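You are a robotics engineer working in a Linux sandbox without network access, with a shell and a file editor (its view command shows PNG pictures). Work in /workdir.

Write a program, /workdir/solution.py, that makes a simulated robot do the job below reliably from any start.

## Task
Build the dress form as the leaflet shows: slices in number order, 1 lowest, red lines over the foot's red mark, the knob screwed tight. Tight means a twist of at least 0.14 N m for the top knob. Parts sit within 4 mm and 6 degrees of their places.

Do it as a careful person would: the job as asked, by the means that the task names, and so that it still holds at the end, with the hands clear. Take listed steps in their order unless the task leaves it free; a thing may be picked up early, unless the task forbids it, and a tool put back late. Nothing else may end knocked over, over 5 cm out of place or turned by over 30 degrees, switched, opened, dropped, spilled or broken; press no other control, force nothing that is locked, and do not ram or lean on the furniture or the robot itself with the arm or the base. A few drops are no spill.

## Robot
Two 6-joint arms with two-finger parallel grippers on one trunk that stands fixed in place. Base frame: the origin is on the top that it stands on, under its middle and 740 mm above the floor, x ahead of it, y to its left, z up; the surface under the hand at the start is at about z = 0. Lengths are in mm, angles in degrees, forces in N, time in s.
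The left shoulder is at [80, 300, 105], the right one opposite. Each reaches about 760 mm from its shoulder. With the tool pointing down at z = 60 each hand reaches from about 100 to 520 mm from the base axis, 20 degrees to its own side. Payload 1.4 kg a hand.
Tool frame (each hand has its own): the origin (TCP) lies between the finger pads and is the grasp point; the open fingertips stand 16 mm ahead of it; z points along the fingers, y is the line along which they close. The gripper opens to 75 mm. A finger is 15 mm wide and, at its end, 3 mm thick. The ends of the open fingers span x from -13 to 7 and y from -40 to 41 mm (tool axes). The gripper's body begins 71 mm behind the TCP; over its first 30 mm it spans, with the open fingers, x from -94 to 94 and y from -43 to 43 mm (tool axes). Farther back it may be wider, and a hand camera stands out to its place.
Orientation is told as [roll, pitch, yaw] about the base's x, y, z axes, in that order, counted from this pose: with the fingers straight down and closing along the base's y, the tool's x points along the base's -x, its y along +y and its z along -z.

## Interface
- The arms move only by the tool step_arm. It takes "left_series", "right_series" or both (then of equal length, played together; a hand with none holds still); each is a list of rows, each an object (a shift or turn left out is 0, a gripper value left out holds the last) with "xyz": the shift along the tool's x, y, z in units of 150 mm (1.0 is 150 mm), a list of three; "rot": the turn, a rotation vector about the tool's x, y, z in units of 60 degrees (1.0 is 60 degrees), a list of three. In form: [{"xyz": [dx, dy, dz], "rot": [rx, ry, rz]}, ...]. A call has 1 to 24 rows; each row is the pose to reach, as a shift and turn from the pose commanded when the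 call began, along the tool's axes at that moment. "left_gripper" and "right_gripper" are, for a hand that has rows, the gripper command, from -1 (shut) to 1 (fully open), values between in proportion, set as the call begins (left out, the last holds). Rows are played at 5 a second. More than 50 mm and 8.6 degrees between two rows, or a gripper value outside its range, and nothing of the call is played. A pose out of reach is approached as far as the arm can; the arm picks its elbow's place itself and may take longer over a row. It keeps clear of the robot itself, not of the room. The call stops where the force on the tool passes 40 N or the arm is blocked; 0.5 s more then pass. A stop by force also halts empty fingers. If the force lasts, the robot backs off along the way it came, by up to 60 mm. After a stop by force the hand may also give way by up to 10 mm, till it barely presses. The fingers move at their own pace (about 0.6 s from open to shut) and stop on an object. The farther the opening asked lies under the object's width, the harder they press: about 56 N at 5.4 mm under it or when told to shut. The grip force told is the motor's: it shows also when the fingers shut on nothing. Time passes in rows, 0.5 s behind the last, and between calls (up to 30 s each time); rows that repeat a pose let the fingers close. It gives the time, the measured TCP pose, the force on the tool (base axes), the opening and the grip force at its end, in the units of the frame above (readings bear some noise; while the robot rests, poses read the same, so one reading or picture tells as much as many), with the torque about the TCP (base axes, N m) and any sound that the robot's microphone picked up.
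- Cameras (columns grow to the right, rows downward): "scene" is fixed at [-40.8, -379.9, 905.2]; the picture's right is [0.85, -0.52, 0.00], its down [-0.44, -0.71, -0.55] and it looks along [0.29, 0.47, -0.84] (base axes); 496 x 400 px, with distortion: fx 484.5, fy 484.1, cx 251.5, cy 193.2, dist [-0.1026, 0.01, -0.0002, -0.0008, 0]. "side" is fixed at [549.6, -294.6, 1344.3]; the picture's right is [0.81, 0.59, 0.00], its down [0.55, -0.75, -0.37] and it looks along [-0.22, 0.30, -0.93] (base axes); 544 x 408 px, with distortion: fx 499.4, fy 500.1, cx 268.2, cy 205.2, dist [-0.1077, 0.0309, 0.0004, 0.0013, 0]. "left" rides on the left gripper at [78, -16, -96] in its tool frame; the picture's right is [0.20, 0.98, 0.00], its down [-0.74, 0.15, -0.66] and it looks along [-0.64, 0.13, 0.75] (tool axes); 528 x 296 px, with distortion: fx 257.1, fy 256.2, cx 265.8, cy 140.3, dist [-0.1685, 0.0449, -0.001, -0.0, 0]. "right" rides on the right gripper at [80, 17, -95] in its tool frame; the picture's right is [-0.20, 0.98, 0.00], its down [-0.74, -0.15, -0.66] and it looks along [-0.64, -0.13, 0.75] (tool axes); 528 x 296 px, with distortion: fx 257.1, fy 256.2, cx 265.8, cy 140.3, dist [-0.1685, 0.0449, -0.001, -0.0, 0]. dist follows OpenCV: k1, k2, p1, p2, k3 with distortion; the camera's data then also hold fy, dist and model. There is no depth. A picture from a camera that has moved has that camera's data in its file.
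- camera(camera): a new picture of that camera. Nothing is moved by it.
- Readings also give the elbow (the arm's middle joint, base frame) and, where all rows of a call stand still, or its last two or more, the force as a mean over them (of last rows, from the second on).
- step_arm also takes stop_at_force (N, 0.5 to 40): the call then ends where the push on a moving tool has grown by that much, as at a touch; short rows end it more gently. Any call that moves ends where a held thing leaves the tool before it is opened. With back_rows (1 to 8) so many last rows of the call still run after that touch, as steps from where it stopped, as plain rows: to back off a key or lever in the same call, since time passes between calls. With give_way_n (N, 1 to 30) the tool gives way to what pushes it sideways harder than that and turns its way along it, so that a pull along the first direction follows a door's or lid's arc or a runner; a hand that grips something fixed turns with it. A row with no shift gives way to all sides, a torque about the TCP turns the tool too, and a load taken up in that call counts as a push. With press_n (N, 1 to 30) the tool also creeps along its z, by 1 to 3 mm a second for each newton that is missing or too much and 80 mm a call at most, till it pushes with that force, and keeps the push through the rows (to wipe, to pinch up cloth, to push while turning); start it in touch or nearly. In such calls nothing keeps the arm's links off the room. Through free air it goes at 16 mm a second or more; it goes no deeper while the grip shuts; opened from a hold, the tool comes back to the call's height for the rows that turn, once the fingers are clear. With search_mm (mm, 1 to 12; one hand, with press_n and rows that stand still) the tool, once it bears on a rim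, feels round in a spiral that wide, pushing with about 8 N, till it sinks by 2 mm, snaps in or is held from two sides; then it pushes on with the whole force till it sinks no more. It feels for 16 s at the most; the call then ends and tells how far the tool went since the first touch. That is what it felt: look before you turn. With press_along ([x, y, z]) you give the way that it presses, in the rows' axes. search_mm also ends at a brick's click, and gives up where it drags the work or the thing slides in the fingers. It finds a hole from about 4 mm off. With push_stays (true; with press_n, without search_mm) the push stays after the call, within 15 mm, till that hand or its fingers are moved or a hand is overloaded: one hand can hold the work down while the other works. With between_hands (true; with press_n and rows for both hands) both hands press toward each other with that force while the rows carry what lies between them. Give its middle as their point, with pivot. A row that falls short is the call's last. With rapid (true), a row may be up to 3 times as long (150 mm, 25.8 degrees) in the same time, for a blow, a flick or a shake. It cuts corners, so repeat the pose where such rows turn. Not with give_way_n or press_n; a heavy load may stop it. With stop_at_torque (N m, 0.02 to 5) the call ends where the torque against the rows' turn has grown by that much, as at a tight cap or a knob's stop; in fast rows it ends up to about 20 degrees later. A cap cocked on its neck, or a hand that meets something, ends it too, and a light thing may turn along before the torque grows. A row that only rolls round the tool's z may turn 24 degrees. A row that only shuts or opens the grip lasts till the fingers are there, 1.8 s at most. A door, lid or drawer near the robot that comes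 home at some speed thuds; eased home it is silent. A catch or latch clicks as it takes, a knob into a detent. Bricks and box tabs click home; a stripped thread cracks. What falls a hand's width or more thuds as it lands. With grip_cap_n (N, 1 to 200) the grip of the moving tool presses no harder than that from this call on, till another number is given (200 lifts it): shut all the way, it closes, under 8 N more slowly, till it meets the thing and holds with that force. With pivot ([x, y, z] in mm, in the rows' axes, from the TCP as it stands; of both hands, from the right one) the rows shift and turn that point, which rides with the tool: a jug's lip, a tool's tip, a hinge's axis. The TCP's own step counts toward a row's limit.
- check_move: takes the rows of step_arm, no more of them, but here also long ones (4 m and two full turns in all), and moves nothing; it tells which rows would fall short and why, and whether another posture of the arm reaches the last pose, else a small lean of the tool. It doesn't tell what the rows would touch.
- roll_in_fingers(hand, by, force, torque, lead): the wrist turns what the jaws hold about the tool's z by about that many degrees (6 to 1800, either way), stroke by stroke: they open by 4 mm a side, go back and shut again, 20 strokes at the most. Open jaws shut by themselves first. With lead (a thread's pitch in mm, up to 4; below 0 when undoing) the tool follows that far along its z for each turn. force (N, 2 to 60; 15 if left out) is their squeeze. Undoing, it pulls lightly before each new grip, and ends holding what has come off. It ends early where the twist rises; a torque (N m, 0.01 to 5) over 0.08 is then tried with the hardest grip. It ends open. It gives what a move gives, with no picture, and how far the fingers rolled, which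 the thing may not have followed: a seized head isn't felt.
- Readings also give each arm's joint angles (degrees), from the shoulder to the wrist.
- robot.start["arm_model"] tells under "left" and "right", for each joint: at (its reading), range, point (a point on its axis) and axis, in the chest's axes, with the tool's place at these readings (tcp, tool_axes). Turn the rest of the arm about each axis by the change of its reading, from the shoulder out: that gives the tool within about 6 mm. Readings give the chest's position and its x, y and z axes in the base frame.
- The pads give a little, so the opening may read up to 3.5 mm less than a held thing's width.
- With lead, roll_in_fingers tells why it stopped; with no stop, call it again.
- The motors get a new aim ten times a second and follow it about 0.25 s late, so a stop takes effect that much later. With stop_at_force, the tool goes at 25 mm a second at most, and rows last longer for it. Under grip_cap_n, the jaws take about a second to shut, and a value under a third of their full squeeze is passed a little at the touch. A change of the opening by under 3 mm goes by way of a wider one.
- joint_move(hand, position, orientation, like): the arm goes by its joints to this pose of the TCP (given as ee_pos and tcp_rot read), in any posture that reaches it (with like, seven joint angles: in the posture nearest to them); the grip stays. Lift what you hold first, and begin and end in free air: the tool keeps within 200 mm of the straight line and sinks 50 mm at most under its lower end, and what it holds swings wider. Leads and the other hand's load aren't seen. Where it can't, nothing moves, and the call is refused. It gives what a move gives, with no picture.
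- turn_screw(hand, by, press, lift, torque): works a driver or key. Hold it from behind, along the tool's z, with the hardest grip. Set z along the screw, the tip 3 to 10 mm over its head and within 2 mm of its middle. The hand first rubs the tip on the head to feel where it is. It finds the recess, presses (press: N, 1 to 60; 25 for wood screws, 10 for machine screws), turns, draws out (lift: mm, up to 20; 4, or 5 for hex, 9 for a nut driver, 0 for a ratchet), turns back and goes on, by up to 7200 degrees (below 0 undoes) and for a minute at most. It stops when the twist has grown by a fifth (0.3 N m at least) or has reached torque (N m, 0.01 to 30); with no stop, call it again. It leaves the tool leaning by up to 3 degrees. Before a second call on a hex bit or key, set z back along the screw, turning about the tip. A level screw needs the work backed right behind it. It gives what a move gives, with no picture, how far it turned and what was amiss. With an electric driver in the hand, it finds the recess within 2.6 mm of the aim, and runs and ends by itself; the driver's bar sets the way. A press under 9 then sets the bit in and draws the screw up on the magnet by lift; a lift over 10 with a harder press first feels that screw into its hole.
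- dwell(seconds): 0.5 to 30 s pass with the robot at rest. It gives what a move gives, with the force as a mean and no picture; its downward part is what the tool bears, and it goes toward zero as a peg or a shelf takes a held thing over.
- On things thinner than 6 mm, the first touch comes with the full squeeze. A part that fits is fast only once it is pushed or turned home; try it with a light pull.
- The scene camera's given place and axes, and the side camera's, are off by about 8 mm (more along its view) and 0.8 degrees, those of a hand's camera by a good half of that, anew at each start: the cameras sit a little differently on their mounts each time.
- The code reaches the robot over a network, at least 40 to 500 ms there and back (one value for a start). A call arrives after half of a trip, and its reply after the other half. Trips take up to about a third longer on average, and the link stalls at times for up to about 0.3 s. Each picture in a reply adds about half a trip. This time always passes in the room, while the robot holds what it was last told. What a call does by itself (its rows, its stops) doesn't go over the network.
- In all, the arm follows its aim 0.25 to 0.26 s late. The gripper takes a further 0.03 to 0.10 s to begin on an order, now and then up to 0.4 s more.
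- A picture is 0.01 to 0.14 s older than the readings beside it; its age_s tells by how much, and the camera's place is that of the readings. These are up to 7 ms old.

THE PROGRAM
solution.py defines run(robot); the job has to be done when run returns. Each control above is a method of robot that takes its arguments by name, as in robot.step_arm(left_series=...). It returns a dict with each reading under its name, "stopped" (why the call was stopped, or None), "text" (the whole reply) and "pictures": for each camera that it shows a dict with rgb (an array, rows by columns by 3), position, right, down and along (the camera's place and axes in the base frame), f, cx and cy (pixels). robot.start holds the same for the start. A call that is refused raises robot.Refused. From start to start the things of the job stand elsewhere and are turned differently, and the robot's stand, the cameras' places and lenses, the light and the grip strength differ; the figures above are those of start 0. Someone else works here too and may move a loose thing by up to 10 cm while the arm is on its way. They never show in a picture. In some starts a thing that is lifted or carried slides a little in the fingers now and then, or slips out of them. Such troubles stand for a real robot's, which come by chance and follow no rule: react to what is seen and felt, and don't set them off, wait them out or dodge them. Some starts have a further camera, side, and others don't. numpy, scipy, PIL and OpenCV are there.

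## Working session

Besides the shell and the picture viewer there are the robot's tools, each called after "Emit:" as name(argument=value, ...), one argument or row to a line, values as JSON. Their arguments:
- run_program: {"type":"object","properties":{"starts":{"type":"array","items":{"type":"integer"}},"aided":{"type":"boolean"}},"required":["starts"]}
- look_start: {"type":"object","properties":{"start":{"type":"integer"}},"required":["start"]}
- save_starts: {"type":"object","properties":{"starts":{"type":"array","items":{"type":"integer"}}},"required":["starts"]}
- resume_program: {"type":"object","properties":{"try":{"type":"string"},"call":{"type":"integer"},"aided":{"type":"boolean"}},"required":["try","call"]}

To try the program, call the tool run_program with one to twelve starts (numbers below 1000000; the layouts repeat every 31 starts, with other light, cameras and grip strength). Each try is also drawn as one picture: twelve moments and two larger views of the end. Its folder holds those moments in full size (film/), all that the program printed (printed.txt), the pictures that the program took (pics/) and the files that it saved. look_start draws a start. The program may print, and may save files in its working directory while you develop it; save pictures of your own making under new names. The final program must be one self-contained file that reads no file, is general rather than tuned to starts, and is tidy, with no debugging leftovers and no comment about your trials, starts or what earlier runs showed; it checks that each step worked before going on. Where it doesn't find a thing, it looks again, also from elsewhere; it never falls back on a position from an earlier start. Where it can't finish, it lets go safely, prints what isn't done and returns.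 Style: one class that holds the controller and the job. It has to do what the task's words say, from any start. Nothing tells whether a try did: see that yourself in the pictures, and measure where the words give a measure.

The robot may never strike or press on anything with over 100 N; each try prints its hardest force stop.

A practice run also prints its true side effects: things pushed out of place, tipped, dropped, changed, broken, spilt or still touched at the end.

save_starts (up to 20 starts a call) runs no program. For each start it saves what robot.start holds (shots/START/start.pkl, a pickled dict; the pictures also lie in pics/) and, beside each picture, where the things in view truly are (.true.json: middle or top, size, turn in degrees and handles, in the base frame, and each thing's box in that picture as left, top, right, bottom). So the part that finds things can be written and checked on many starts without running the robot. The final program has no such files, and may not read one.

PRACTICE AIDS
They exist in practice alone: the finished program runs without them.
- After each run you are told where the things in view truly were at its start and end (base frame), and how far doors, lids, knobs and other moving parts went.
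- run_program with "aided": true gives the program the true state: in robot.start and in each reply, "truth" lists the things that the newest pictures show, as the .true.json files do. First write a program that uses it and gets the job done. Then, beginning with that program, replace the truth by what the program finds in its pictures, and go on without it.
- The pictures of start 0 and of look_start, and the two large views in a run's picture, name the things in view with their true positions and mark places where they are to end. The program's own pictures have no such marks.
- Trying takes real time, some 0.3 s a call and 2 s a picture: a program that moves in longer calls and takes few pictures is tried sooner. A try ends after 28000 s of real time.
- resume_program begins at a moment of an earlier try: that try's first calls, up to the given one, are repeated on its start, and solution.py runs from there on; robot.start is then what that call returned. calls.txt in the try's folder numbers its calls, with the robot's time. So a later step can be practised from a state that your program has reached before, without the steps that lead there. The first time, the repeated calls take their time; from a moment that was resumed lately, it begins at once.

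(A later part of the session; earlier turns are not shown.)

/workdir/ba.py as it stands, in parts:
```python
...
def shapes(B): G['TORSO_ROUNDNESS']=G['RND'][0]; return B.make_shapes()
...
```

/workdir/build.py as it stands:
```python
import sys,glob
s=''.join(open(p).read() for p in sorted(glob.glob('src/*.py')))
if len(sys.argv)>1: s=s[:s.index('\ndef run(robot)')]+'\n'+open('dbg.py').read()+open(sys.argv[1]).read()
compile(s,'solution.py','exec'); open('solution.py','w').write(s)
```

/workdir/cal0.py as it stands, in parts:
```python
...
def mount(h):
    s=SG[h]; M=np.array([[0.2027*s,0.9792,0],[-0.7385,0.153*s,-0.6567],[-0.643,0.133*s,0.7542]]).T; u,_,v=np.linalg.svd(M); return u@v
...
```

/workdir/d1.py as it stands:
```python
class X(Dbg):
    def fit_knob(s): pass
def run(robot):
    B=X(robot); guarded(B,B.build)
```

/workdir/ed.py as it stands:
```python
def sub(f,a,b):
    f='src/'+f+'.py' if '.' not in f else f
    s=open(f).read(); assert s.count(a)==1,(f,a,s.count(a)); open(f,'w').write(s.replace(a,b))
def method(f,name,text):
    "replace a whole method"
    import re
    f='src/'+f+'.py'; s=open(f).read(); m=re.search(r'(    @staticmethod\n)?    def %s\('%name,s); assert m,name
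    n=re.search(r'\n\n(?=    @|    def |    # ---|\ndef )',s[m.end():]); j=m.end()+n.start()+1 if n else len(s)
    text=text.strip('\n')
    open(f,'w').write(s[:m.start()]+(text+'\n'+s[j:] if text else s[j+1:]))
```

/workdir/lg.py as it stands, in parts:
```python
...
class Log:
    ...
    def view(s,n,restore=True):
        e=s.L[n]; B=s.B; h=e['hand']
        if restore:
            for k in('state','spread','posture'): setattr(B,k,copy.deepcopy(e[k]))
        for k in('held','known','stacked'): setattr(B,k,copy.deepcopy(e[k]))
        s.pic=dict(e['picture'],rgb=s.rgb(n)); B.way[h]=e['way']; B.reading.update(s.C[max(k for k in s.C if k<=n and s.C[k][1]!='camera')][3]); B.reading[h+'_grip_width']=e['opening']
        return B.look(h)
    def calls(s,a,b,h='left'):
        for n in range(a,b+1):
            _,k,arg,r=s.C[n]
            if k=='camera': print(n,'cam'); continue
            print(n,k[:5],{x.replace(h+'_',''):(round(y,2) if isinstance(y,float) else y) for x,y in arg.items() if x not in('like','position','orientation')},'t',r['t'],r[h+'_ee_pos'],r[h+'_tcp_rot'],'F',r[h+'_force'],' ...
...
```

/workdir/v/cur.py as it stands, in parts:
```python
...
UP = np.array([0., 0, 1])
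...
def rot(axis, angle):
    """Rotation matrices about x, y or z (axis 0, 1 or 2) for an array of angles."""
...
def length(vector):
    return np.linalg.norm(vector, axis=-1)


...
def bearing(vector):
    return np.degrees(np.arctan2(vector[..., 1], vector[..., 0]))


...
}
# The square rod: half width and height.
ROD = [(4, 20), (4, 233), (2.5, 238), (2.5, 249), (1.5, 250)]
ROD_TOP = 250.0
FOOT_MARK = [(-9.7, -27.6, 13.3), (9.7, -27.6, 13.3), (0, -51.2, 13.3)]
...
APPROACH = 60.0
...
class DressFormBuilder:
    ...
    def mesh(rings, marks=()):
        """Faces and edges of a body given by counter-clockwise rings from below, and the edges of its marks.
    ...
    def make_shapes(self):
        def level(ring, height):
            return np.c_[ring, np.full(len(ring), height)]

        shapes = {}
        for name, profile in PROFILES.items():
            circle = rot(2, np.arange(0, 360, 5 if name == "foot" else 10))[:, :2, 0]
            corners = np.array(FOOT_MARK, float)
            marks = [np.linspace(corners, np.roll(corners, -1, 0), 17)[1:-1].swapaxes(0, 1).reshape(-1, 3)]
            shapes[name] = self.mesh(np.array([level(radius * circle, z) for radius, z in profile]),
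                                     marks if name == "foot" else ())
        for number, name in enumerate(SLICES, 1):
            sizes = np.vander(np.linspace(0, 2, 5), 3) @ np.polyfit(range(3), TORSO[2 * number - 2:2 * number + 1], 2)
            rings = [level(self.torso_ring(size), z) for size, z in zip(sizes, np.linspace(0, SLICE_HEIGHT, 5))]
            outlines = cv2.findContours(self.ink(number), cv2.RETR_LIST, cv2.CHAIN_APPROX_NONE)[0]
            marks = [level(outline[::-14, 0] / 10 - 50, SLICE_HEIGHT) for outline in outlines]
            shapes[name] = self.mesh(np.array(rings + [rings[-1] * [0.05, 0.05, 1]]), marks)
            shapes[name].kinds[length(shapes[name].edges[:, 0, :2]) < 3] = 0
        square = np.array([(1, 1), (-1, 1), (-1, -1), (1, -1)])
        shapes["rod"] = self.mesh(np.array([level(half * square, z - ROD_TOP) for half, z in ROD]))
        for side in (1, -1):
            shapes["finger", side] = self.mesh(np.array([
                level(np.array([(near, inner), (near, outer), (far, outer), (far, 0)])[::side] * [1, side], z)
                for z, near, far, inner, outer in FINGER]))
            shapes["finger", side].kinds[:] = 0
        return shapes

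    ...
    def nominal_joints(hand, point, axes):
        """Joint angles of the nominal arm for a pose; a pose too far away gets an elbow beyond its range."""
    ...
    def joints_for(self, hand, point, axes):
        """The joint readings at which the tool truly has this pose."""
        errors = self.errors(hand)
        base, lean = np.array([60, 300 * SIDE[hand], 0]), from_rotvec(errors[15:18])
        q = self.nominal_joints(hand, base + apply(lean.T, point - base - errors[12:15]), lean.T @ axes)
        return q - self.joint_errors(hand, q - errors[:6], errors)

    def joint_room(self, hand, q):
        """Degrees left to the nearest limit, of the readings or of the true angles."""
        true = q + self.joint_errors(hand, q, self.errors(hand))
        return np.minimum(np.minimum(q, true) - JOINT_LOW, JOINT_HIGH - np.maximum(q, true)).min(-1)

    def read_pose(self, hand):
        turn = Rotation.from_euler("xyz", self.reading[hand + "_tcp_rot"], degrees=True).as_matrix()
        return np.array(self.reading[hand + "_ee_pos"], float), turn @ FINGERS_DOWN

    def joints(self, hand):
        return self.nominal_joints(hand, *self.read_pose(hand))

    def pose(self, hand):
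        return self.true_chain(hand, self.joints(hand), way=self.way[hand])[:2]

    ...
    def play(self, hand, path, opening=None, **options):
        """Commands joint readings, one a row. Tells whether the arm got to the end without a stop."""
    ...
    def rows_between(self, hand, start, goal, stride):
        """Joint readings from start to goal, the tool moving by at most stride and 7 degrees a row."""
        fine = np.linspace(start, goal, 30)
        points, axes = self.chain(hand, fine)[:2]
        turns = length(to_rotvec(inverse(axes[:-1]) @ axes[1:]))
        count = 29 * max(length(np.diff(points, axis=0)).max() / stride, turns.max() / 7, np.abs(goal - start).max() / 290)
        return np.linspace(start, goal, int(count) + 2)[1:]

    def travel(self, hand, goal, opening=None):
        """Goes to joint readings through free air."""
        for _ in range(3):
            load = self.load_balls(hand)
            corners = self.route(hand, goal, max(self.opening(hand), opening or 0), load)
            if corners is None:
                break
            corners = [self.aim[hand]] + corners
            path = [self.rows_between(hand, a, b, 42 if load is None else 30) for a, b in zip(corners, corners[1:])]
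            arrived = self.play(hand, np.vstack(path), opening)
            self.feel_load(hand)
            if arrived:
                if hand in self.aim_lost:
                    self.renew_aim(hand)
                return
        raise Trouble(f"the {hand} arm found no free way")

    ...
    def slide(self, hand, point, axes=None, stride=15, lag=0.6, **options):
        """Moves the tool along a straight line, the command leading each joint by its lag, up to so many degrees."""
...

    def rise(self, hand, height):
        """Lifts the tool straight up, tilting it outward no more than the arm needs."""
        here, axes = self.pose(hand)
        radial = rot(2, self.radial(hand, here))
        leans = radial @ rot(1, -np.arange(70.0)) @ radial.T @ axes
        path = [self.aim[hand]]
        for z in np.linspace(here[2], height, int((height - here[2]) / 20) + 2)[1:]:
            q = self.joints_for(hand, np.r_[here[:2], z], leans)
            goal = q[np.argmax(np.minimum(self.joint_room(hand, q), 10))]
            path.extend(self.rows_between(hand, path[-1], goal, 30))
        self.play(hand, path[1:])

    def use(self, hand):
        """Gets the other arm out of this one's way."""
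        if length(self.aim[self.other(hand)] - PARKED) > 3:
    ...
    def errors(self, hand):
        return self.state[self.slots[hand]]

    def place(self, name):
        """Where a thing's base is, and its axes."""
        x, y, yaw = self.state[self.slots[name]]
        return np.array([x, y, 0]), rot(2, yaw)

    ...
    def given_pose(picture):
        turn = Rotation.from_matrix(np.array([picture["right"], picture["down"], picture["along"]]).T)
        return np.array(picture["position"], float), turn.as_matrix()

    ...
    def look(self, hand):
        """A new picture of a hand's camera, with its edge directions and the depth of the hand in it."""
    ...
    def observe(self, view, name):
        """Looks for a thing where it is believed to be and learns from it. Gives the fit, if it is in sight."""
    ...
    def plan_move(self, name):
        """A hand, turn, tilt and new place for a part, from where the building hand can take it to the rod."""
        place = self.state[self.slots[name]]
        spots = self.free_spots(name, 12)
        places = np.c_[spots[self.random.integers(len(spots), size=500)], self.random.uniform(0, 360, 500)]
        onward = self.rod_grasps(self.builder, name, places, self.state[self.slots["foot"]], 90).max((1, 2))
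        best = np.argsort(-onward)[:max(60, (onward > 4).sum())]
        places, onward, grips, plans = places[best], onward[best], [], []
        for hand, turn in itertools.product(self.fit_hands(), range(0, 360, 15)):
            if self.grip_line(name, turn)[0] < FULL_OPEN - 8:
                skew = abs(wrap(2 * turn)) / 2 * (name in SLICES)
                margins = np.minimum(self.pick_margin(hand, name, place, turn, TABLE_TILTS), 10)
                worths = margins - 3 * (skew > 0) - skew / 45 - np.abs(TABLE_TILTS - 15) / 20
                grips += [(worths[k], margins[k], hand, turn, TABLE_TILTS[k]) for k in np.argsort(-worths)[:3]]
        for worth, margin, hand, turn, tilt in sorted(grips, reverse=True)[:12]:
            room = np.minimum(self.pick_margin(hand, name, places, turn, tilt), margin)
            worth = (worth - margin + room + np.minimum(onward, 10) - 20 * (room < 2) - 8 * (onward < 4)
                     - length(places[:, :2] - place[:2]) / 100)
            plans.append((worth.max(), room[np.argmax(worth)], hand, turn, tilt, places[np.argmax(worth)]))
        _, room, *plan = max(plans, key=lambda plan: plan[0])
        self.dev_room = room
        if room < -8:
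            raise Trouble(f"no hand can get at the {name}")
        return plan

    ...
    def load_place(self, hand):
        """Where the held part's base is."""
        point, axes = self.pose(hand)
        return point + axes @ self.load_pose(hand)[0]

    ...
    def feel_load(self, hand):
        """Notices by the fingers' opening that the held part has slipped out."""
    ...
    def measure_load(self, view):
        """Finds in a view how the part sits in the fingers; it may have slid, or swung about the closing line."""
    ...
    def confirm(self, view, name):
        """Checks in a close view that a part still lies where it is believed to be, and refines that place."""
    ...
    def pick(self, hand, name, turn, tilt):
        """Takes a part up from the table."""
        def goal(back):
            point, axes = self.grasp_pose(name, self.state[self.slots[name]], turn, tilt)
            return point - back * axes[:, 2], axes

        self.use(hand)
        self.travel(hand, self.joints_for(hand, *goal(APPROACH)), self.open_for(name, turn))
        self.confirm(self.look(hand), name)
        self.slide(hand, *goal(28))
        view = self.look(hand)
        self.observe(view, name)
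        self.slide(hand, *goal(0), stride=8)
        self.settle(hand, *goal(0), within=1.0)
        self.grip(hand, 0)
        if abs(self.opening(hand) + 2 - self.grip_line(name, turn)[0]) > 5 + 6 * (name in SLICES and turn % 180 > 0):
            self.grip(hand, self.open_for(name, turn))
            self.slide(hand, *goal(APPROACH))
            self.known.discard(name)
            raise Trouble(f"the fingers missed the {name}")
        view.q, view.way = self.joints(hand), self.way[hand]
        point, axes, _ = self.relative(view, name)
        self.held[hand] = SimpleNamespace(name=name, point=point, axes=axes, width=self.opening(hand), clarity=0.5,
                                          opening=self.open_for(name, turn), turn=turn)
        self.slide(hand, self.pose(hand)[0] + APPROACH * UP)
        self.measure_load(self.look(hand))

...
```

View /workdir/v/a.png

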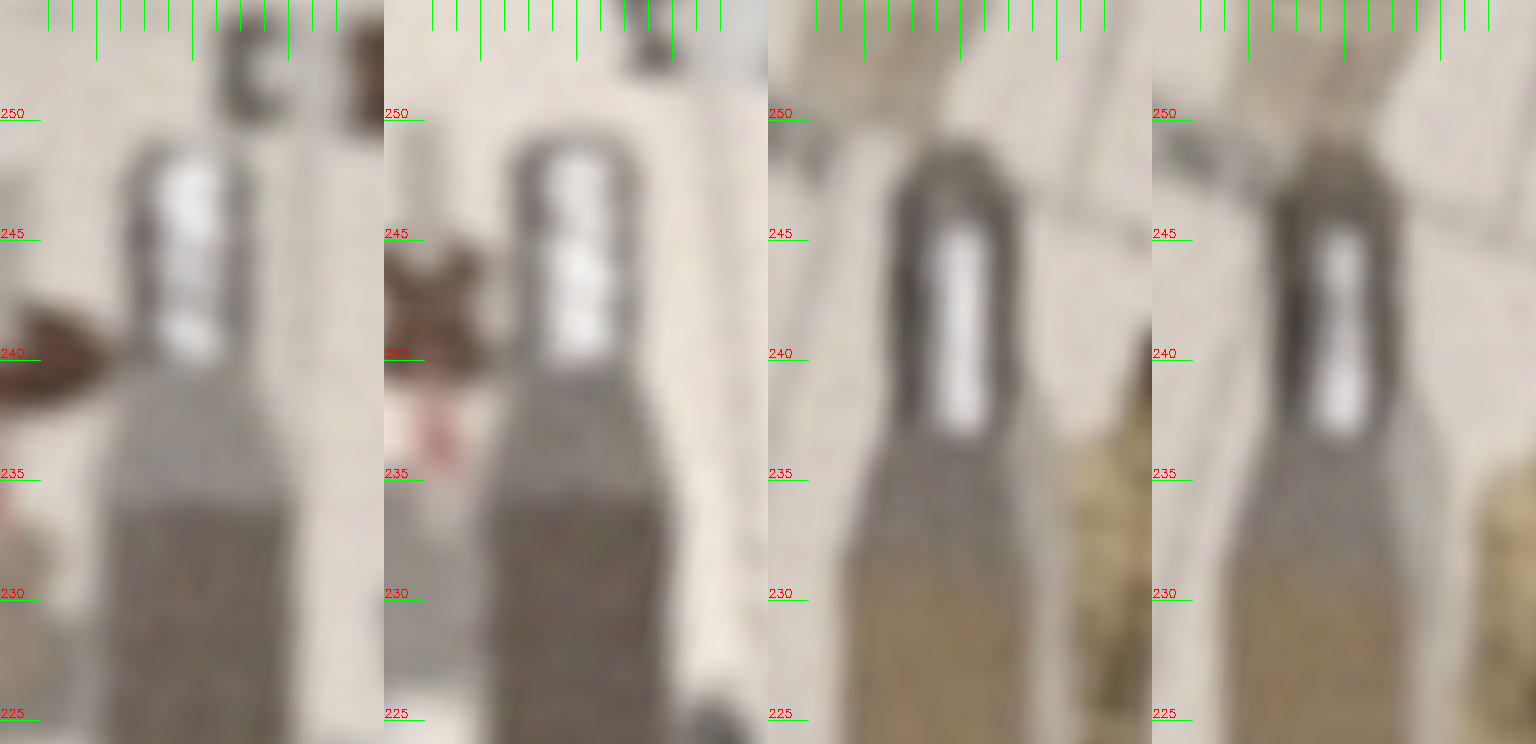

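```bash
cd /workdir; python3 - <<'E'
from ed import *
sub('ab_parts','''# The square rod: half width and height.
ROD = [(4, 20), (4, 233), (2.5, 238), (2.5, 249), (1.5, 250)]
''','''# The rod: half width and height of its square shaft and lead-in, then radius and height of its round stud.
SHAFT = [(4, 20), (4, 234), (2.5, 240)]
STUD = [(2.5, 240.5), (2.5, 249.7)]
''')
sub('b_shapes','''        square = np.array([(1, 1), (-1, 1), (-1, -1), (1, -1)])
        shapes["rod"] = self.mesh(np.array([level(half * square, z - ROD_TOP) for half, z in ROD]))
''','''        circle = rot(2, np.arange(15, 360, 30))[:, :2, 0]
        square = circle / np.abs(circle).max(1, keepdims=True)
        shapes["rod"] = self.mesh(np.array([level(half * square, z - ROD_TOP) for half, z in SHAFT]
                                           + [level(radius * circle, z - ROD_TOP) for radius, z in STUD]))
        heights = shapes["rod"].edges[:, :2, 2] + ROD_TOP
        shapes["rod"].kinds[heights.max(1) > SHAFT[1][1]] = 0
        shapes["rod"].kinds[np.isclose(heights, SHAFT[1][1]).all(1)] = 1
''')
sub('g_job','''        view = self.look(hand)
        self.observe(view, name)
        self.slide(hand, *goal(0), stride=8)
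''','''        view = self.look(hand)
        self.confirm(view, name)
        self.slide(hand, *goal(0), stride=8)
''')
sub('g_job','''        self.slide(hand, self.pose(hand)[0] + APPROACH * UP)
        self.measure_load''','''        self.rise(hand, self.pose(hand)[0][2] + APPROACH)
        self.measure_load''')
method('c_arm','rise','''
    def rise(self, hand, height):
        """Lifts the tool straight up, tilting it outward no more than the arm needs."""
        here, axes = self.pose(hand)
        radial = rot(2, self.radial(hand, here))
        leans = radial @ rot(1, -np.arange(70.0)) @ radial.T @ axes
        path = [self.aim[hand]]
        for z in np.linspace(here[2], height, int((height - here[2]) / 12) + 2)[1:]:
            q = self.joints_for(hand, np.r_[here[:2], z], leans)
            goal = q[np.argmax(np.minimum(self.joint_room(hand, q), np.clip((z - here[2] - 30) / 10, 0.5, 10)))]
            path.extend(self.rows_between(hand, path[-1], goal, 30))
        self.play(hand, path[1:])
        self.feel_load(hand)
''')
sub('c_arm','''            if corners is None:
                break
''','''            if corners is None:
                self.rise(hand, self.pose(hand)[0][2] + 30)
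                continue
''')
sub('f_plan','if room < -8:','if room < -16:')
sub('f_plan','- 20 * (room < 2) - 8','- 20 * (room < min(margin, 2)) - 20 * (room < 2) - 8')
E
cat > t16.py <<'E'
from lg import *
G=Log('015'); B=G.B
G.view(87)
for n in (87,89,91,93,102,104):
    v=G.view(n,False)
    if n in(91,93): B.observe(v,'stem'); continue
    if B.held['left']: B.measure_load(v)
    for nm in('rod','foot'):
        f=B.observe(v,nm)
        if f: print(n,nm,'sc %.2f ag %.2f su %.1f'%(f.score,f.agreement,f.surprise),f.change)
B.reading.update(G.C[111][3]); e=B.load_place('left')-B.place('foot')[0]; print(e@rot(2,bearing(B.pose('left')[1][:,2])))
E
python3 t16.py; python3 build.py d1.py
```

```text
87 rod sc 0.79 ag 0.75 su 1.4 [ 2.75  0.42  0.27 -0.35  3.2  -1.  ]
87 foot sc 0.79 ag 0.84 su 1.7 [ 0.47 -1.31 -2.45 -0.23 -1.01  0.33]
89 rod sc 0.71 ag 0.77 su 3.1 [ 0.76  0.19  0.38 -0.29  3.19 -1.14]
89 foot sc 0.76 ag 0.86 su 1.4 [-0.18 -0.03 -0.59 -0.34 -1.15  0.48]
102 rod sc 0.66 ag 0.64 su 2.3 [ 1.17 -1.41 -0.93 -0.1   0.69 -0.08]
104 rod sc 0.67 ag 0.70 su 0.7 [ 0.08 -0.26 -0.04 -0.19  0.4  -0.04]
[ -0.58  -0.44 224.8 ]
```

Emit:
run_program(
  starts=[3,8,12],
  aided=true,
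)

```text
start 3: the program ran to its end; ended at 2007 s after 1105 calls; force stops 0; side effects: none; picture: runs/016_start3/film.png
truly, at the start (base frame, mm): dress form foot middle [300.0, 168.0, 125.0], turned -88.0 degrees; turned stem middle [426.0, 113.0, 16.0], turned -177.0 degrees; hem plate middle [481.0, 372.0, 5.0], turned -169.0 degrees; number one slice middle [178.0, 14.0, 9.0], turned 19.0 degrees; number two slice middle [365.0, 385.0, 9.0], turned 149.0 degrees; number three slice middle [191.0, 238.0, 9.0], turned -109.0 degrees; number four slice middle [202.0, 369.0, 9.0], turned -168.0 degrees; number five slice middle [288.0, -58.0, 9.0], turned 103.0 degrees; number six slice middle [536.0, -117.0, 9.0], turned -129.0 degrees; number seven slice middle [301.0, 44.0, 9.0], turned -125.0 degrees; number eight slice middle [395.0, 279.0, 9.0], turned -23.0 degrees; number nine slice middle [389.0, 29.0, 9.0], turned 81.0 degrees; pale neck middle [145.0, 127.0, 9.0], turned -73.0 degrees; brass collar middle [496.0, 233.0, 5.0], turned -154.0 degrees; top knob middle [74.0, 59.0, 14.0], turned -126.0 degrees; peg rail middle [330.0, -294.0, 22.0], turned 0.0 degrees
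truly, at the end (base frame, mm): dress form foot middle [299.0, 169.0, 125.0], turned -41.0 degrees; turned stem middle [299.0, 169.0, 36.0], turned -126.0 degrees; hem plate middle [299.0, 168.0, 56.0], turned 149.0 degrees; number one slice middle [300.0, 169.0, 69.0], turned -41.0 degrees; number two slice middle [300.0, 170.0, 86.0], turned -41.0 degrees; number three slice middle [300.0, 170.0, 103.0], turned -41.0 degrees; number four slice middle [299.0, 168.0, 120.0], turned -40.0 degrees; number five slice middle [299.0, 168.0, 137.0], turned -41.0 degrees; number six slice middle [297.0, 166.0, 154.0], turned -40.0 degrees; number seven slice middle [298.0, 167.0, 171.0], turned -40.0 degrees; number eight slice middle [298.0, 167.0, 188.0], turned -40.0 degrees; number nine slice middle [300.0, 169.0, 205.0], turned -41.0 degrees; pale neck middle [300.0, 169.0, 222.0], turned -81.0 degrees; brass collar middle [496.0, 233.0, 5.0], turned -154.0 degrees; top knob middle [74.0, 59.0, 14.0], turned -126.0 degrees; folded yellow t-shirt middle [316.0, 601.0, 30.0], turned -89.0 degrees
found 15 missing set() hands ['left', 'right'] off {}
the neck is not on its seat; trying again
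the neck is not to be found; trying again
the neck is not to be found; trying again
the neck is not to be found; trying again
the neck is not to be found; trying again
Stopped: the neck is not to be found. Not done: neck, collar, knob.
picks/blocks  set:0/0 stm:1/0 hee:1/0 sl1:2/0 sl2:2/0 sl3:2/0 sl4:2/0 sl5:2/0 sl6:2/0 sl7:2/0 sl8:1/0 sl9:2/0 calls 1105 t 2007.0

start 8: the program ran to its end; ended at 724 s after 482 calls; force stops 0; side effects: none; picture: runs/016_start8/film.png
truly, at the start (base frame, mm): dress form foot middle [341.0, 245.0, 125.0], turned -87.0 degrees; turned stem middle [343.0, 395.0, 16.0], turned -172.0 degrees; hem plate middle [497.0, 541.0, 5.0], turned 147.0 degrees; number one slice middle [465.0, -6.0, 9.0], turned -156.0 degrees; number two slice middle [453.0, 447.0, 9.0], turned 23.0 degrees; number three slice middle [194.0, 363.0, 9.0], turned -9.0 degrees; number four slice middle [175.0, 462.0, 9.0], turned 175.0 degrees; number five slice middle [283.0, 149.0, 9.0], turned -5.0 degrees; number six slice middle [122.0, 3.0, 9.0], turned 57.0 degrees; number seven slice middle [294.0, 58.0, 9.0], turned 15.0 degrees; number eight slice middle [186.0, 193.0, 9.0], turned -53.0 degrees; number nine slice middle [477.0, 317.0, 9.0], turned 66.0 degrees; pale neck middle [224.0, -18.0, 9.0], turned -176.0 degrees; brass collar middle [401.0, 129.0, 5.0], turned 67.0 degrees; top knob middle [377.0, -7.0, 14.0], turned 48.0 degrees; peg rail middle [330.0, -262.0, 22.0], turned 0.0 degrees
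truly, at the end (base frame, mm): dress form foot middle [339.0, 244.0, 125.0], turned -25.0 degrees; turned stem middle [339.0, 245.0, 36.0], turned 169.0 degrees; hem plate middle [339.0, 245.0, 56.0], turned -97.0 degrees; number one slice middle [339.0, 246.0, 69.0], turned -23.0 degrees; number two slice middle [340.0, 245.0, 86.0], turned -23.0 degrees; number three slice middle [339.0, 245.0, 103.0], turned -23.0 degrees; number four slice middle [339.0, 244.0, 120.0], turned -23.0 degrees; number five slice middle [338.0, 243.0, 137.0], turned -23.0 degrees; number six slice middle [123.0, 107.0, 9.0], turned -27.0 degrees; number seven slice middle [294.0, 58.0, 9.0], turned 15.0 degrees; number eight slice middle [186.0, 193.0, 9.0], turned -53.0 degrees; number nine slice middle [477.0, 317.0, 9.0], turned 66.0 degrees; pale neck middle [224.0, -18.0, 9.0], turned -176.0 degrees; brass collar middle [401.0, 129.0, 5.0], turned 67.0 degrees; top knob middle [377.0, -7.0, 14.0], turned 48.0 degrees; stepped cheek middle [305.0, -615.0, 84.0], turned -90.0 degrees
found 15 missing set() hands ['left', 'right'] off {}
the foot could not be set right; trying again
  !call 285 stopped stopped in row 6 (left hand): the held thing left the tool; the commanded pose is now the measured o []
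the slice 2 slipped out of the fingers; trying again
  !call 345 stopped None ['left hand out of reach, approa']
the slice 6 is not where it was; trying again
  !call 465 stopped None ['left hand out of reach, approa']
  !call 466 stopped None ['left hand out of reach, approa']
  !call 467 stopped None ['left hand out of reach, approa']
the left arm found no free way; trying again
  !call 468 stopped None ['left hand out of reach, approa']
  !call 469 stopped None ['left hand out of reach, approa']
  !call 470 stopped None ['left hand out of reach, approa']
the left arm found no free way; trying again
  !call 471 stopped None ['left hand out of reach, approa']
  !call 472 stopped None ['left hand out of reach, approa']
  !call 473 stopped None ['left hand out of reach, approa']
the left arm found no free way; trying again
  !call 474 stopped None ['left hand out of reach, approa']
  !call 475 stopped None ['left hand out of reach, approa']
  !call 476 stopped None ['left hand out of reach, approa']
the left arm found no free way; trying again
  !call 477 stopped None ['left hand out of reach, approa']
  !call 478 stopped None ['left hand out of reach, approa']
  !call 479 stopped None ['left hand out of reach, approa']
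Stopped: the left arm found no free way. Not done: slice 6, slice 7, slice 8, slice 9, neck, collar, knob.
  !call 480 stopped None ['left hand out of reach, approa']
  !call 481 stopped None ['left hand out of reach, approa']
  !call 482 stopped None ['left hand out of reach, approa']
picks/blocks  set:0/0 stm:1/0 hee:2/0 sl1:2/0 sl2:2/0 sl3:2/0 sl4:2/0 sl5:1/0 calls 482 t 723.8

start 12: the program ran to its end; ended at 1210 s after 518 calls; force stops 0; side effects: none; picture: runs/016_start12/film.png
truly, at the start (base frame, mm): dress form foot middle [119.0, 153.0, 125.0], turned -162.0 degrees; turned stem middle [350.0, 252.0, 16.0], turned 133.0 degrees; hem plate middle [483.0, 495.0, 5.0], turned 11.0 degrees; number one slice middle [283.0, 58.0, 9.0], turned -3.0 degrees; number two slice middle [175.0, 329.0, 9.0], turned -82.0 degrees; number three slice middle [359.0, 531.0, 9.0], turned 139.0 degrees; number four slice middle [173.0, 424.0, 9.0], turned -174.0 degrees; number five slice middle [370.0, 402.0, 9.0], turned -114.0 degrees; number six slice middle [131.0, -41.0, 9.0], turned 30.0 degrees; number seven slice middle [361.0, -31.0, 9.0], turned 171.0 degrees; number eight slice middle [415.0, 64.0, 9.0], turned 80.0 degrees; number nine slice middle [430.0, 193.0, 9.0], turned -107.0 degrees; pale neck middle [255.0, 279.0, 9.0], turned -39.0 degrees; brass collar middle [448.0, -49.0, 5.0], turned -7.0 degrees; top knob middle [272.0, 221.0, 14.0], turned -150.0 degrees; peg rail middle [330.0, -262.0, 22.0], turned 0.0 degrees
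truly, at the end (base frame, mm): dress form foot middle [115.0, 138.0, 125.0], turned -161.0 degrees; turned stem middle [350.0, 252.0, 16.0], turned 133.0 degrees; hem plate middle [483.0, 495.0, 5.0], turned 11.0 degrees; number one slice middle [283.0, 58.0, 9.0], turned -3.0 degrees; number two slice middle [175.0, 329.0, 9.0], turned -82.0 degrees; number three slice middle [359.0, 531.0, 9.0], turned 139.0 degrees; number four slice middle [173.0, 424.0, 9.0], turned -174.0 degrees; number five slice middle [370.0, 402.0, 9.0], turned -114.0 degrees; number six slice middle [131.0, -41.0, 9.0], turned 30.0 degrees; number seven slice middle [361.0, -31.0, 9.0], turned 171.0 degrees; number eight slice middle [415.0, 64.0, 9.0], turned 80.0 degrees; number nine slice middle [430.0, 193.0, 9.0], turned -107.0 degrees; pale neck middle [255.0, 279.0, 9.0], turned -39.0 degrees; brass collar middle [448.0, -49.0, 5.0], turned -7.0 degrees; top knob middle [272.0, 221.0, 14.0], turned -150.0 degrees; stepped cheek middle [305.0, -615.0, 84.0], turned -90.0 degrees
found 15 missing set() hands ['left', 'right'] off {}
  !call 66 stopped None ['right hand out of reach, appro']
  !call 67 stopped None ['right hand out of reach, appro']
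  !call 68 stopped None ['right hand out of reach, appro']
  !call 69 stopped None ['right hand out of reach, appro']
  !call 70 stopped None ['right hand out of reach, appro']
  !call 81 stopped None ['right hand out of reach, appro']
  !call 82 stopped None ['right hand out of reach, appro']
  !call 83 stopped None ['right hand out of reach, appro']
  !call 84 stopped None ['right hand out of reach, appro']
  !call 85 stopped None ['right hand out of reach, appro']
  !call 96 stopped None ['right hand out of reach, appro']
  !call 97 stopped None ['right hand out of reach, appro']
  !call 98 stopped None ['right hand out of reach, appro']
  !call 99 stopped None ['right hand out of reach, appro']
  !call 100 stopped None ['right hand out of reach, appro']
  !call 111 stopped None ['right hand out of reach, appro']
  !call 112 stopped None ['right hand out of reach, appro']
  !call 113 stopped None ['right hand out of reach, appro']
  !call 114 stopped None ['right hand out of reach, appro']
  !call 115 stopped None ['right hand out of reach, appro']
  !call 126 stopped None ['right hand out of reach, appro']
  !call 127 stopped None ['right hand out of reach, appro']
  !call 128 stopped None ['right hand out of reach, appro']
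  !call 129 stopped None ['right hand out of reach, appro']
  !call 130 stopped None ['right hand out of reach, appro']
  !call 141 stopped None ['right hand out of reach, appro']
  !call 142 stopped None ['right hand out of reach, appro']
  !call 143 stopped None ['right hand out of reach, appro']
  !call 144 stopped None ['right hand out of reach, appro']
  !call 145 stopped None ['right hand out of reach, appro']
the foot could not be set right; trying again
the foot could not be set right; trying again
the foot could not be set right; trying again
the foot could not be set right; trying again
the foot could not be set right; trying again
Stopped: the foot could not be set right. Not done: stem, hem plate, slice 1, slice 2, slice 3, slice 4, slice 5, slice 6, slice 7, slice 8, slice 9, neck, collar, knob.
picks/blocks  calls 518 t 1209.7
```

```bash
cd /workdir; for s in 3 8; do grep -E "lower 2[2][0-9]|=====" runs/016_start$s/detail.txt | sed 's/.*===== //; s/.*True//' | tr '\n' ' '; echo; done; echo; awk '/===== neck/,0' runs/016_start3/detail.txt | head -32 | cut -c1-140; echo; grep -E "move foot" runs/016_start8/detail.txt; grep -E "move foot" runs/016_start12/detail.txt | sed -n '1,3p;7,9p'; sed -n 8,24p runs/016_start12/detail.txt | cut -c1-130
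```

```text
set_foot stem  [-1.1 -0.1  1. ] hem plate  [-0.2  0.5 -1.4] slice 1  [-1.3  0.2 -1.7] slice 2  [-0.6  0.3 -1. ] slice 3  [-0.5  0.7 -0.2] slice 4  [-0.3  0.7 -1. ] slice 5  [-0.2  0.8 -0.6] slice 6  [ 0.3  0.1 -0.2] slice 7  [-0.  -0.1 -0.5] slice 8  [ 0.5 -0.5 -1.2] slice 9  [-0.1  0.7 -2.2] neck  [-0.7 -0.2  0.9] 
set_foot stem  [-0.7  1.6 -0.6] hem plate  [-0.3 -0.4  0. ] slice 1  [-1.3 -0.2 -0.7] slice 2  [-0.5 -0.1 -0.5] slice 3  [-0.8 -0.1 -0.1] slice 4  [-0.1 -0.3 -0.1] slice 5  [-0.   0.1 -1.1] slice 6 

509 ===== neck
509 pick left neck 340 32.0 [142.9 128.4  -0.3]
513    see neck sc 0.74 ag 0.77 su 1.1 sh 0.99 [-0.5 -0.6  0.4  0.1 -1.4  0.5] 
515    see neck sc 0.76 ag 0.76 su 1.2 sh 0.99 [ 0.4 -0.3  0.9 -0.1 -0.3  0.1] 
522    load sc 0.77 ag 0.81 moved [-1.2 -0.3  1.4] [-0.1  0.5  0. ] tilt 0.6 true 0 w 24.7
524    load sc 0.85 ag 0.84 moved [-0.1 -0.2 -0.3] [ 0.2 -0.9 -0.2] tilt 1.0 true 1 w 24.7
524    see rod sc 0.70 ag 0.61 su 1.6 sh 0.23 [ 0.5  0.8 -0.3 -0.   0.  -0.2] 
524    see foot None
524    see slice 8 None
524    see slice 9 sc 0.70 ag 0.78 su 5.6 sh 0.55 [-0.3 -2.1 -0.5  0.4 -1.1  0.4] 
530    lower 240 (0, 0, 0) True [ 1.4 -0.4 -0.1]
531    lower 224 (0, 0, 0) True [-0.7 -0.2  0.9]
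532    lower 216 (0, 0, 0) True [-0.   0.5 -0.5]
541 find neck False [142.7 127.8  -2.4] 0.741165093137158
593 find neck False [142.7 127.8  -2.4] 0.741165093137158
647 find neck False [142.7 127.8  -2.4] 0.741165093137158
655 find neck False [142.7 127.8  -2.4] 0.741165093137158
707 find neck False [142.7 127.8  -2.4] 0.741165093137158
761 find neck False [142.7 127.8  -2.4] 0.741165093137158
769 find neck False [142.7 127.8  -2.4] 0.741165093137158
821 find neck False [142.7 127.8  -2.4] 0.741165093137158
875 find neck False [142.7 127.8  -2.4] 0.741165093137158
883 find neck False [142.7 127.8  -2.4] 0.741165093137158
935 find neck False [142.7 127.8  -2.4] 0.741165093137158
989 find neck False [142.7 127.8  -2.4] 0.741165093137158
997 find neck False [142.7 127.8  -2.4] 0.741165093137158
1049 find neck False [142.7 127.8  -2.4] 0.741165093137158
1103 find neck False [142.7 127.8  -2.4] 0.741165093137158

62 move foot [339.2 243.5 273.4] left 70 46 [339.2 243.5 318.5]
78 move foot [336.5 243.3 296.4] left 20 38 [336.5 243.3 333.5]
94 move foot [336.6 244.1 353.5] left 0 38 [336.6 244.1 333.5]
110 move foot [335.2 249.1 341.2] left 0 38 [335.2 249.1 333.5]
126 move foot [332.4 250.5 347.3] left 0 38 [332.4 250.5 333.5]
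139 move foot [334.4 252.4 333.8] left 0 38 [339.2 243.3 333.5]
63 move foot [117.5 150.4 198. ] right 290 46 [124. 132. 138.]
78 move foot [117.5 150.4 198. ] right 290 46 [124. 132. 138.]
93 move foot [117.6 150.4 198. ] right 290 46 [124. 132. 138.]
153 move foot [117.6 150.3 198.1] left 90 46 [116.  124.  188.1]
177 move foot [114.5 130.3 184.7] left 110 46 [116.  124.  165.5]
198 move foot [115.  128.8 172.5] left 110 46 [115.  128.8 172.5]
61    see rod sc 0.85 ag 0.70 su 1.2 sh 0.23 [ 0.7 -0.1  0.1  0.  -0.3 -0.9] 
61    see foot sc 0.78 ag 0.81 su 2.4 sh 0.85 [-2.7  4.5  1.5 -0.8 -0.5 -0.8] 
63    see rod sc 0.60 ag 0.70 su 1.4 sh 0.25 [-0.3 -0.2 -0.8  0.5 -0.2 -0.9] 
63    see foot sc 0.76 ag 0.84 su 3.1 sh 0.86 [-3.6 -2.  -1.3  0.2 -0.5 -0.8] 
63 move foot [117.5 150.4 198. ] right 290 46 [124. 132. 138.]
65    see rod sc 0.70 ag 0.73 su 1.6 sh 0.47 [ 0.   1.7 -0.9  0.5 -0.8 -0.2] 
65    see foot None
76    see rod sc 0.85 ag 0.80 su 2.8 sh 0.86 [ 2.7  0.1  1.  -0.  -0.3  0.2] 
76    see foot sc 0.81 ag 0.81 su 4.0 sh 0.87 [ 0.6  5.3 -0.1 -0.6 -0.1 -0.1] 
78    see rod sc 0.66 ag 0.84 su 1.8 sh 0.87 [ 0.2 -0.4 -1.4  1.   0.9 -0.5] 
78    see foot sc 0.76 ag 0.81 su 2.7 sh 0.84 [-0.5 -2.9 -0.9  0.  -0.1 -0.1] 
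78 move foot [117.5 150.4 198. ] right 290 46 [124. 132. 138.]
80    see rod sc 0.68 ag 0.75 su 1.9 sh 0.46 [-0.9  0.7 -0.8  0.5 -0.7 -0.1] 
80    see foot None
91    see rod sc 0.87 ag 0.83 su 1.5 sh 0.85 [ 1.   0.1  0.6 -0.1 -0.4  0.3] 
91    see foot sc 0.80 ag 0.80 su 3.2 sh 0.88 [ 0.6  3.7  0.2 -0.2 -0.1  0.1] 
93    see rod sc 0.68 ag 0.87 su 2.1 sh 0.87 [ 0.1 -0.4 -1.5  1.1  1.1 -0.4] 
```

```bash
cd /workdir; cat > t17.py <<'E'
from lg import *
G=Log('016_start8'); B=G.B
for n in (344,345,346,464,465,466): 
    r=G.C[n][3]; print(n,G.C[n][1],r.get('left_joint angles'),r.get('left_ee_pos'),[(k,v) for k,v in r.items() if 'reach' in k])
print(G.C[465][3]['text'][:600]); print(B.errors('left')[:6],B.aim['left'])
G.calls(95,105); G.calls(111,121)
for n in (92,94,96,108,110,112,124,126): 
    if n in G.L: t=G.L[n]['truth']['foot']; print(n,t['centre'],t['yaw'],t['tilt'])
G=Log('016_start12'); B=G.B
for n in (64,66,67): 
    r=G.C[n][3]; print(n,G.C[n][1],r.get('right_joint angles'),r.get('right_ee_pos'),[(k,v) for k,v in r.items() if 'reach' in k])
print(B.errors('right')[:18],B.errors('left')[:18])
E
python3 t17.py; awk '/===== slice 6/,0' runs/016_start8/detail.txt | head -14 | cut -c1-140
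```

```text
344 camera None None []
345 step_arm [-16.0, -60.9, 0.0, 109.8, 63.5, 110.4, 51.7] [195.1, 365.2, 322.3] [('left hand out of reach, approached as far as the arm can', "row 11 (row 11: the arm can't take that pose from this posture; short by 9.0 mm and 2.0 degrees)")]
346 step_arm [7.7, -7.5, 0.0, 75.7, 78.6, 81.1, -10.8] [341.0, 244.2, 289.6] []
464 step_arm [-60.1, -29.4, 0.0, 89.1, 60.3, 89.8, 0.0] [189.0, 523.1, 352.0] []
465 step_arm [-31.9, -50.2, 0.0, 89.4, 73.1, 76.8, 25.9] [195.8, 317.9, 377.2] [('left hand out of reach, approached as far as the arm can', "row 10 (row 10: the arm can't take that pose from this posture; short by 16.0 mm and 4.0 degrees)")]
466 step_arm [-36.3, -66.0, 0.0, 103.6, -45.7, 70.2, 117.4] [-21.7, 124.8, 655.3] [('left hand out of reach, approached as far as the arm can', 'row 20 (row 20: joint 6 at its end (1 is at the shoulder); short by 7.0 mm and 2.0 degrees)')]
t: 696.1
left_ee_pos: [195.8, 317.9, 377.2]
left_tcp_rot: [-52.5, -52.6, 76.4]
left_force: [-0.4, -0.8, 0.4]
left_ft_torque: [0.02, -0.02, -0.01]
left_grip_width: 70.2
left_gripper_force: 0.1
left_joint angles: [-31.9, -50.2, 0.0, 89.4, 73.1, 76.8, 25.9]
left_elbow: [-95.0, 203.1, 273.9]
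left hand out of reach, approached as far as the arm can: row 10 (row 10: the arm can't take that pose from this posture; short by 16.0 mm and 4.0 degrees)
right_ee_pos: [189.0, -525.3, 348.9]
right_tcp_rot: [-0.3, -59.5, -59.7]
right_force: [0.2, -0.3, -1.4]
right_ft_torque: [0.0, 0.0, -0.01]
right_grip_width
[ 0.45  0.15  0.03  1.62  1.7  -1.38] [113.67 -48.03 102.88 -34.53 125.85 -63.21]
95 step_ {'gripper': 0.28} t 171.7 [305.0, 246.4, 266.7] [-3.4, -38.3, -3.7] F [-0.9, -1.2, -2.5] w 47.7 
96 cam
97 step_ {} t 173.2 [338.9, 245.2, 218.8] [-3.0, -38.6, -2.6] F [0.2, -1.2, 1.8] w 47.7 
98 step_ {} t 174.0 [341.8, 245.4, 220.3] [-3.4, -38.6, -2.3] F [-2.9, -1.0, -3.0] w 47.7 
99 step_ {} t 174.8 [340.6, 242.8, 220.8] [-3.7, -39.1, -2.8] F [1.8, -1.3, 2.3] w 47.7 
100 step_ {} t 175.6 [339.4, 242.5, 220.1] [-3.1, -38.9, -3.0] F [1.0, 2.0, 1.1] w 47.7 
101 step_ {} t 176.4 [340.5, 242.5, 219.6] [-3.4, -38.5, -2.7] F [-0.1, -0.3, -1.0] w 47.7 
102 step_ {'gripper': -1.0, 'grip_cap_n': 200} t 178.2 [340.2, 243.6, 219.5] [-2.9, -38.4, -3.5] F [-0.1, -0.8, 0.1] w 7.8 
103 step_ {} t 182.8 [338.4, 248.2, 219.9] [-2.1, -39.1, -21.7] F [-1.0, 0.0, -0.4] w 7.8 
104 step_ {} t 183.6 [339.5, 247.3, 220.3] [-1.8, -39.0, -23.0] F [-1.4, 1.6, 1.0] w 7.8 
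105 step_ {'gripper': 0.28, 'grip_cap_n': 200} t 185.2 [340.4, 243.7, 218.9] [-3.2, -38.9, -23.1] F [-0.4, 0.3, -0.5] w 47.7 
111 step_ {'gripper': 0.28} t 191.6 [298.1, 259.7, 266.0] [-2.9, -38.8, -16.4] F [1.7, 0.3, 0.9] w 47.7 
112 cam
113 step_ {} t 193.4 [338.3, 251.8, 219.5] [-3.0, -39.3, -16.2] F [-1.0, 0.9, -0.7] w 47.7 
114 step_ {} t 194.2 [337.0, 248.9, 219.4] [-3.0, -39.1, -16.2] F [-0.1, 0.9, 0.1] w 47.7 
115 step_ {} t 195.0 [336.7, 247.7, 220.0] [-2.9, -39.3, -16.7] F [0.5, -0.1, -0.2] w 47.7 
116 step_ {} t 195.8 [337.1, 248.8, 220.3] [-2.9, -39.2, -16.4] F [-1.8, -0.3, -0.5] w 47.7 
117 step_ {} t 196.6 [337.3, 250.1, 219.5] [-3.2, -39.1, -16.2] F [1.3, -0.9, 1.6] w 47.7 
118 step_ {'gripper': -1.0, 'grip_cap_n': 200} t 198.4 [338.4, 252.0, 218.7] [-2.4, -39.1, -16.7] F [0.6, -0.1, 0.4] w 7.8 
119 step_ {} t 203.0 [337.9, 251.6, 218.9] [-2.2, -39.5, -23.6] F [0.4, -0.1, 0.2] w 7.8 
120 step_ {} t 203.8 [337.6, 252.0, 219.1] [-2.2, -39.2, -24.1] F [0.5, -1.5, 0.1] w 7.8 
121 step_ {'gripper': 0.28, 'grip_cap_n': 200} t 205.4 [336.9, 251.3, 220.8] [-2.5, -39.1, -24.1] F [0.3, -0.4, 0.8] w 47.7 
92 [339.0, 245.0, 125.0] -7.0 0
94 [339.0, 245.0, 125.0] -7.0 0
96 [339.0, 245.0, 125.0] -7.0 0
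108 [338.0, 250.0, 125.0] -23.0 0
110 [338.0, 250.0, 125.0] -23.0 0
112 [338.0, 250.0, 125.0] -23.0 0
124 [338.0, 252.0, 125.0] -25.0 0
126 [338.0, 252.0, 125.0] -25.0 0
64 step_arm [73.3, 18.1, 0.0, 56.5, 63.5, 56.6, -42.6] [125.6, 151.5, 285.9] []
66 step_arm [74.5, 18.6, 0.0, 58.3, 61.3, 57.0, -41.6] [118.5, 158.5, 276.5] [('right hand out of reach, approached as far as the arm can', 'row 2 (row 2: the arm would meet the other arm; short by 12.0 mm and 0.0 degrees)')]
67 step_arm [74.5, 18.6, 0.0, 58.3, 61.3, 57.0, -41.6] [118.6, 158.5, 276.6] [('right hand out of reach, approached as far as the arm can', 'row 1 (row 1: the arm would meet the other arm; short by 14.0 mm and 0.0 degrees)')]
[-0.06 -0.69  0.03  9.8  -3.44 -1.83  5.65 -1.49 -0.48 -0.37 -0.07 -0.25 42.64 -8.32 -9.59  0.13 -0.22 -0.  ] [-0.34  0.32  0.64  1.33  0.44 -3.56  0.82  2.81  1.28  0.46 -0.34 -1.04  8.01 -8.43 -2.24 -0.13 -1.44  0.  ]
430 ===== slice 6
430 pick right slice 6 0 10.0 [116.5   1.1  57.2]
433    see slice 6 sc 0.74 ag 0.87 su 1.3 sh 1.00 [-1.1  0.1 -1.2 -0.4  0.3 -0.5] 
435    see slice 6 sc 0.68 ag 0.81 su 1.1 sh 1.00 [ 0.3  0.  -1.2 -0.1 -0.3  0. ] 
442    load sc 0.62 ag 0.78 moved [ 1.  -0.5 -0.8] [-0.1  0.5 -0.3] tilt 0.9 true 1 w 51.3
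442 put right [204.   52.  336.3]
444    load sc 0.65 ag 0.86 moved [-0.  -0.1  0.1] [ 0.4 -0.3 -0.1] tilt 0.5 true 0 w 51.3
449    see slice 6 sc 0.75 ag 0.89 su 1.0 sh 1.00 [-0.6  0.4 -0.4 -0.5 -0.  -0.3] 
449 pick left slice 6 0 32.0 [202.8  50.6 336.4]
453    see slice 6 sc 0.68 ag 0.74 su 1.8 sh 0.99 [-0.9 -0.8 -2.4 -0.5 -0.4 -0.3] 
455    see slice 6 sc 0.20 ag 0.04 su 4.0 sh 0.99 [ 0.2  1.8  2.1 -0.6  2.8 -0.1] BAD
463 find slice 6 True [121.6 104.9 333.7] 0.4896259372188613
463 pick left slice 6 0 32.0 [121.6 104.9 333.7]
467 pick left slice 6 0 32.0 [121.6 104.9 333.7]
```

```bash
cd /workdir; cat > t17.py <<'E'
from lg import *
np.set_printoptions(precision=2)
G=Log('016_start3'); B=G.B; D=[]
for n,e in G.L.items():
    if n>540 or G.C[n-1][1]=='camera': continue
    h=e['hand']; B.reading.update(G.C[n-1][3]); place,turn=B.given_pose(e['picture']); axes=turn@B.mount[h][1].T
    p=place-axes@B.mount[h][0]; D.append(np.r_[length(p-B.read_pose(h)[0]),B.nominal_joints(h,p,axes)-B.joints(h)])
D=np.array(D); print(np.percentile(D[:,0],[10,50,90,100]),D[:,1:].std(0))
for a in (524,):
  for n in range(a-1,a+9):
    if G.C[n][1]!='camera': B.reading.update(G.C[n][3]); print(n,B.joints('left'),B.read_pose('left')[0])
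G=Log('016_start8'); G.calls(283,286); print(G.C[285][3]['text'][-300:]); print([(e['truth']['slice 2']['centre'],e['truth']['slice 2']['tilt']) for n,e in G.L.items() if 275<n<296])
G=Log('016_start12'); G.calls(160,172)
E
python3 t17.py
```

```text
[0.42 0.93 1.63 2.39] [0.14 0.14 0.24 0.13 0.06 0.14]
523 [ 28.99 -10.42  78.9   78.27  90.4   -2.44] [300.4 170.3 285.3]
525 [ 29.1  -10.79  81.68  76.92  90.63  -3.13] [300.8 170.8 274.5]
526 [ 29.07 -10.78  81.64  76.96  90.83  -2.65] [300.9 171.2 274.6]
527 [ 29.17 -10.8   81.63  76.99  90.68  -2.9 ] [300.4 170.6 274.7]
528 [ 28.89 -11.41  82.32  76.51  90.72  -2.79] [300.2 172.3 274.5]
529 [ 28.93 -10.79  81.73  77.09  90.77  -2.78] [300.6 172.  274. ]
530 [ 29.27 -12.33  86.58  73.58  90.84  -2.48] [301.  169.9 260.4]
531 [ 29.26 -14.43  92.    70.16  90.83  -2.49] [299.1 171.  245.4]
532 [ 29.26 -14.97  94.75  68.22  90.88  -2.92] [299.9 171.1 235.5]
283 step_ {} t 430.4 [451.5, 448.3, 20.5] [-2.2, -35.8, 24.9] F [1.0, 0.2, -0.3] w 75.0 
284 step_ {'gripper': -1.0, 'grip_cap_n': 200} t 432.0 [451.6, 447.9, 20.3] [-2.2, -35.7, 24.9] F [0.3, 0.4, 0.9] w 54.9 
285 step_ {} t 434.1 [451.0, 448.3, 76.8] [-2.1, -35.7, 24.9] F [0.3, 0.2, 0.4] w 0.0 stopped in row 6 (left hand): the held thing left the tool; the commanded pose is now the measured one
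286 step_ {} t 435.9 [295.6, 424.7, 199.9] [-1.3, -21.1, 2.2] F [0.1, -1.1, -0.9] w 0.0 

right_elbow: [5.9, -205.2, 335.0]
left joints allow a turn about the tool's z of: [120.0, -120.0]
chest position: [0.1, -0.1, 104.9]
chest axes: [[1.0, 0.0, 0.0], [0.0, 1.0, 0.0], [0.0, 0.0, 1.0]]
stopped in row 6 (left hand): the held thing left the tool; the commanded pose is now the measured one
[([453.0, 447.0, 9.0], 0), ([453.0, 447.0, 9.0], 0), ([452.0, 443.0, 9.0], 0), ([452.0, 443.0, 9.0], 0), ([452.0, 443.0, 9.0], 0), ([452.0, 443.0, 9.0], 0)]
160 step_ {} t 273.6 [114.8, 149.4, 224.4] [-5.4, -47.7, -65.5] F [0.9, 0.0, -2.2] w 47.9 
161 step_ {} t 274.5 [113.1, 148.0, 224.9] [-6.3, -47.6, -65.4] F [-0.4, 0.4, 0.0] w 47.9 
162 step_ {} t 275.5 [113.7, 148.8, 224.3] [-5.2, -47.8, -65.7] F [0.1, 0.5, -0.1] w 47.9 
163 step_ {'gripper': -1.0, 'grip_cap_n': 200} t 277.6 [114.2, 149.0, 224.4] [-5.0, -47.8, -66.5] F [-0.8, -0.6, -0.8] w 7.8 
164 step_ {} t 278.6 [114.2, 148.9, 225.0] [-4.7, -46.2, -66.8] F [1.7, -2.9, -7.6] w 7.8 
165 step_ {} t 279.6 [112.5, 155.6, 225.4] [-4.6, -45.2, -67.0] F [0.7, -1.2, -9.9] w 7.8 
166 step_ {} t 280.5 [112.1, 155.2, 226.2] [-4.8, -45.4, -66.4] F [0.6, -1.1, -9.5] w 7.8 
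167 step_ {} t 281.5 [112.4, 155.3, 227.0] [-4.8, -45.5, -66.4] F [0.6, 1.3, -8.3] w 7.8 
168 step_ {} t 283.7 [113.6, 128.5, 228.7] [-4.5, -45.8, -75.7] F [1.3, 1.4, -8.3] w 7.8 
169 step_ {} t 284.9 [112.1, 126.6, 228.5] [-4.1, -48.0, -76.6] F [0.1, 3.5, -1.9] w 7.8 
170 step_ {} t 286.0 [111.6, 126.7, 226.1] [-4.5, -47.2, -76.0] F [0.6, 3.6, 0.3] w 7.8 
171 step_ {'gripper': 0.28, 'grip_cap_n': 200} t 287.8 [111.9, 122.2, 228.8] [-5.0, -48.3, -76.1] F [-0.9, 0.5, 1.0] w 47.9 
172 step_ {} t 289.4 [106.5, 164.5, 268.3] [-5.1, -48.2, -76.1] F [0.1, 1.5, 0.9] w 47.9 
```

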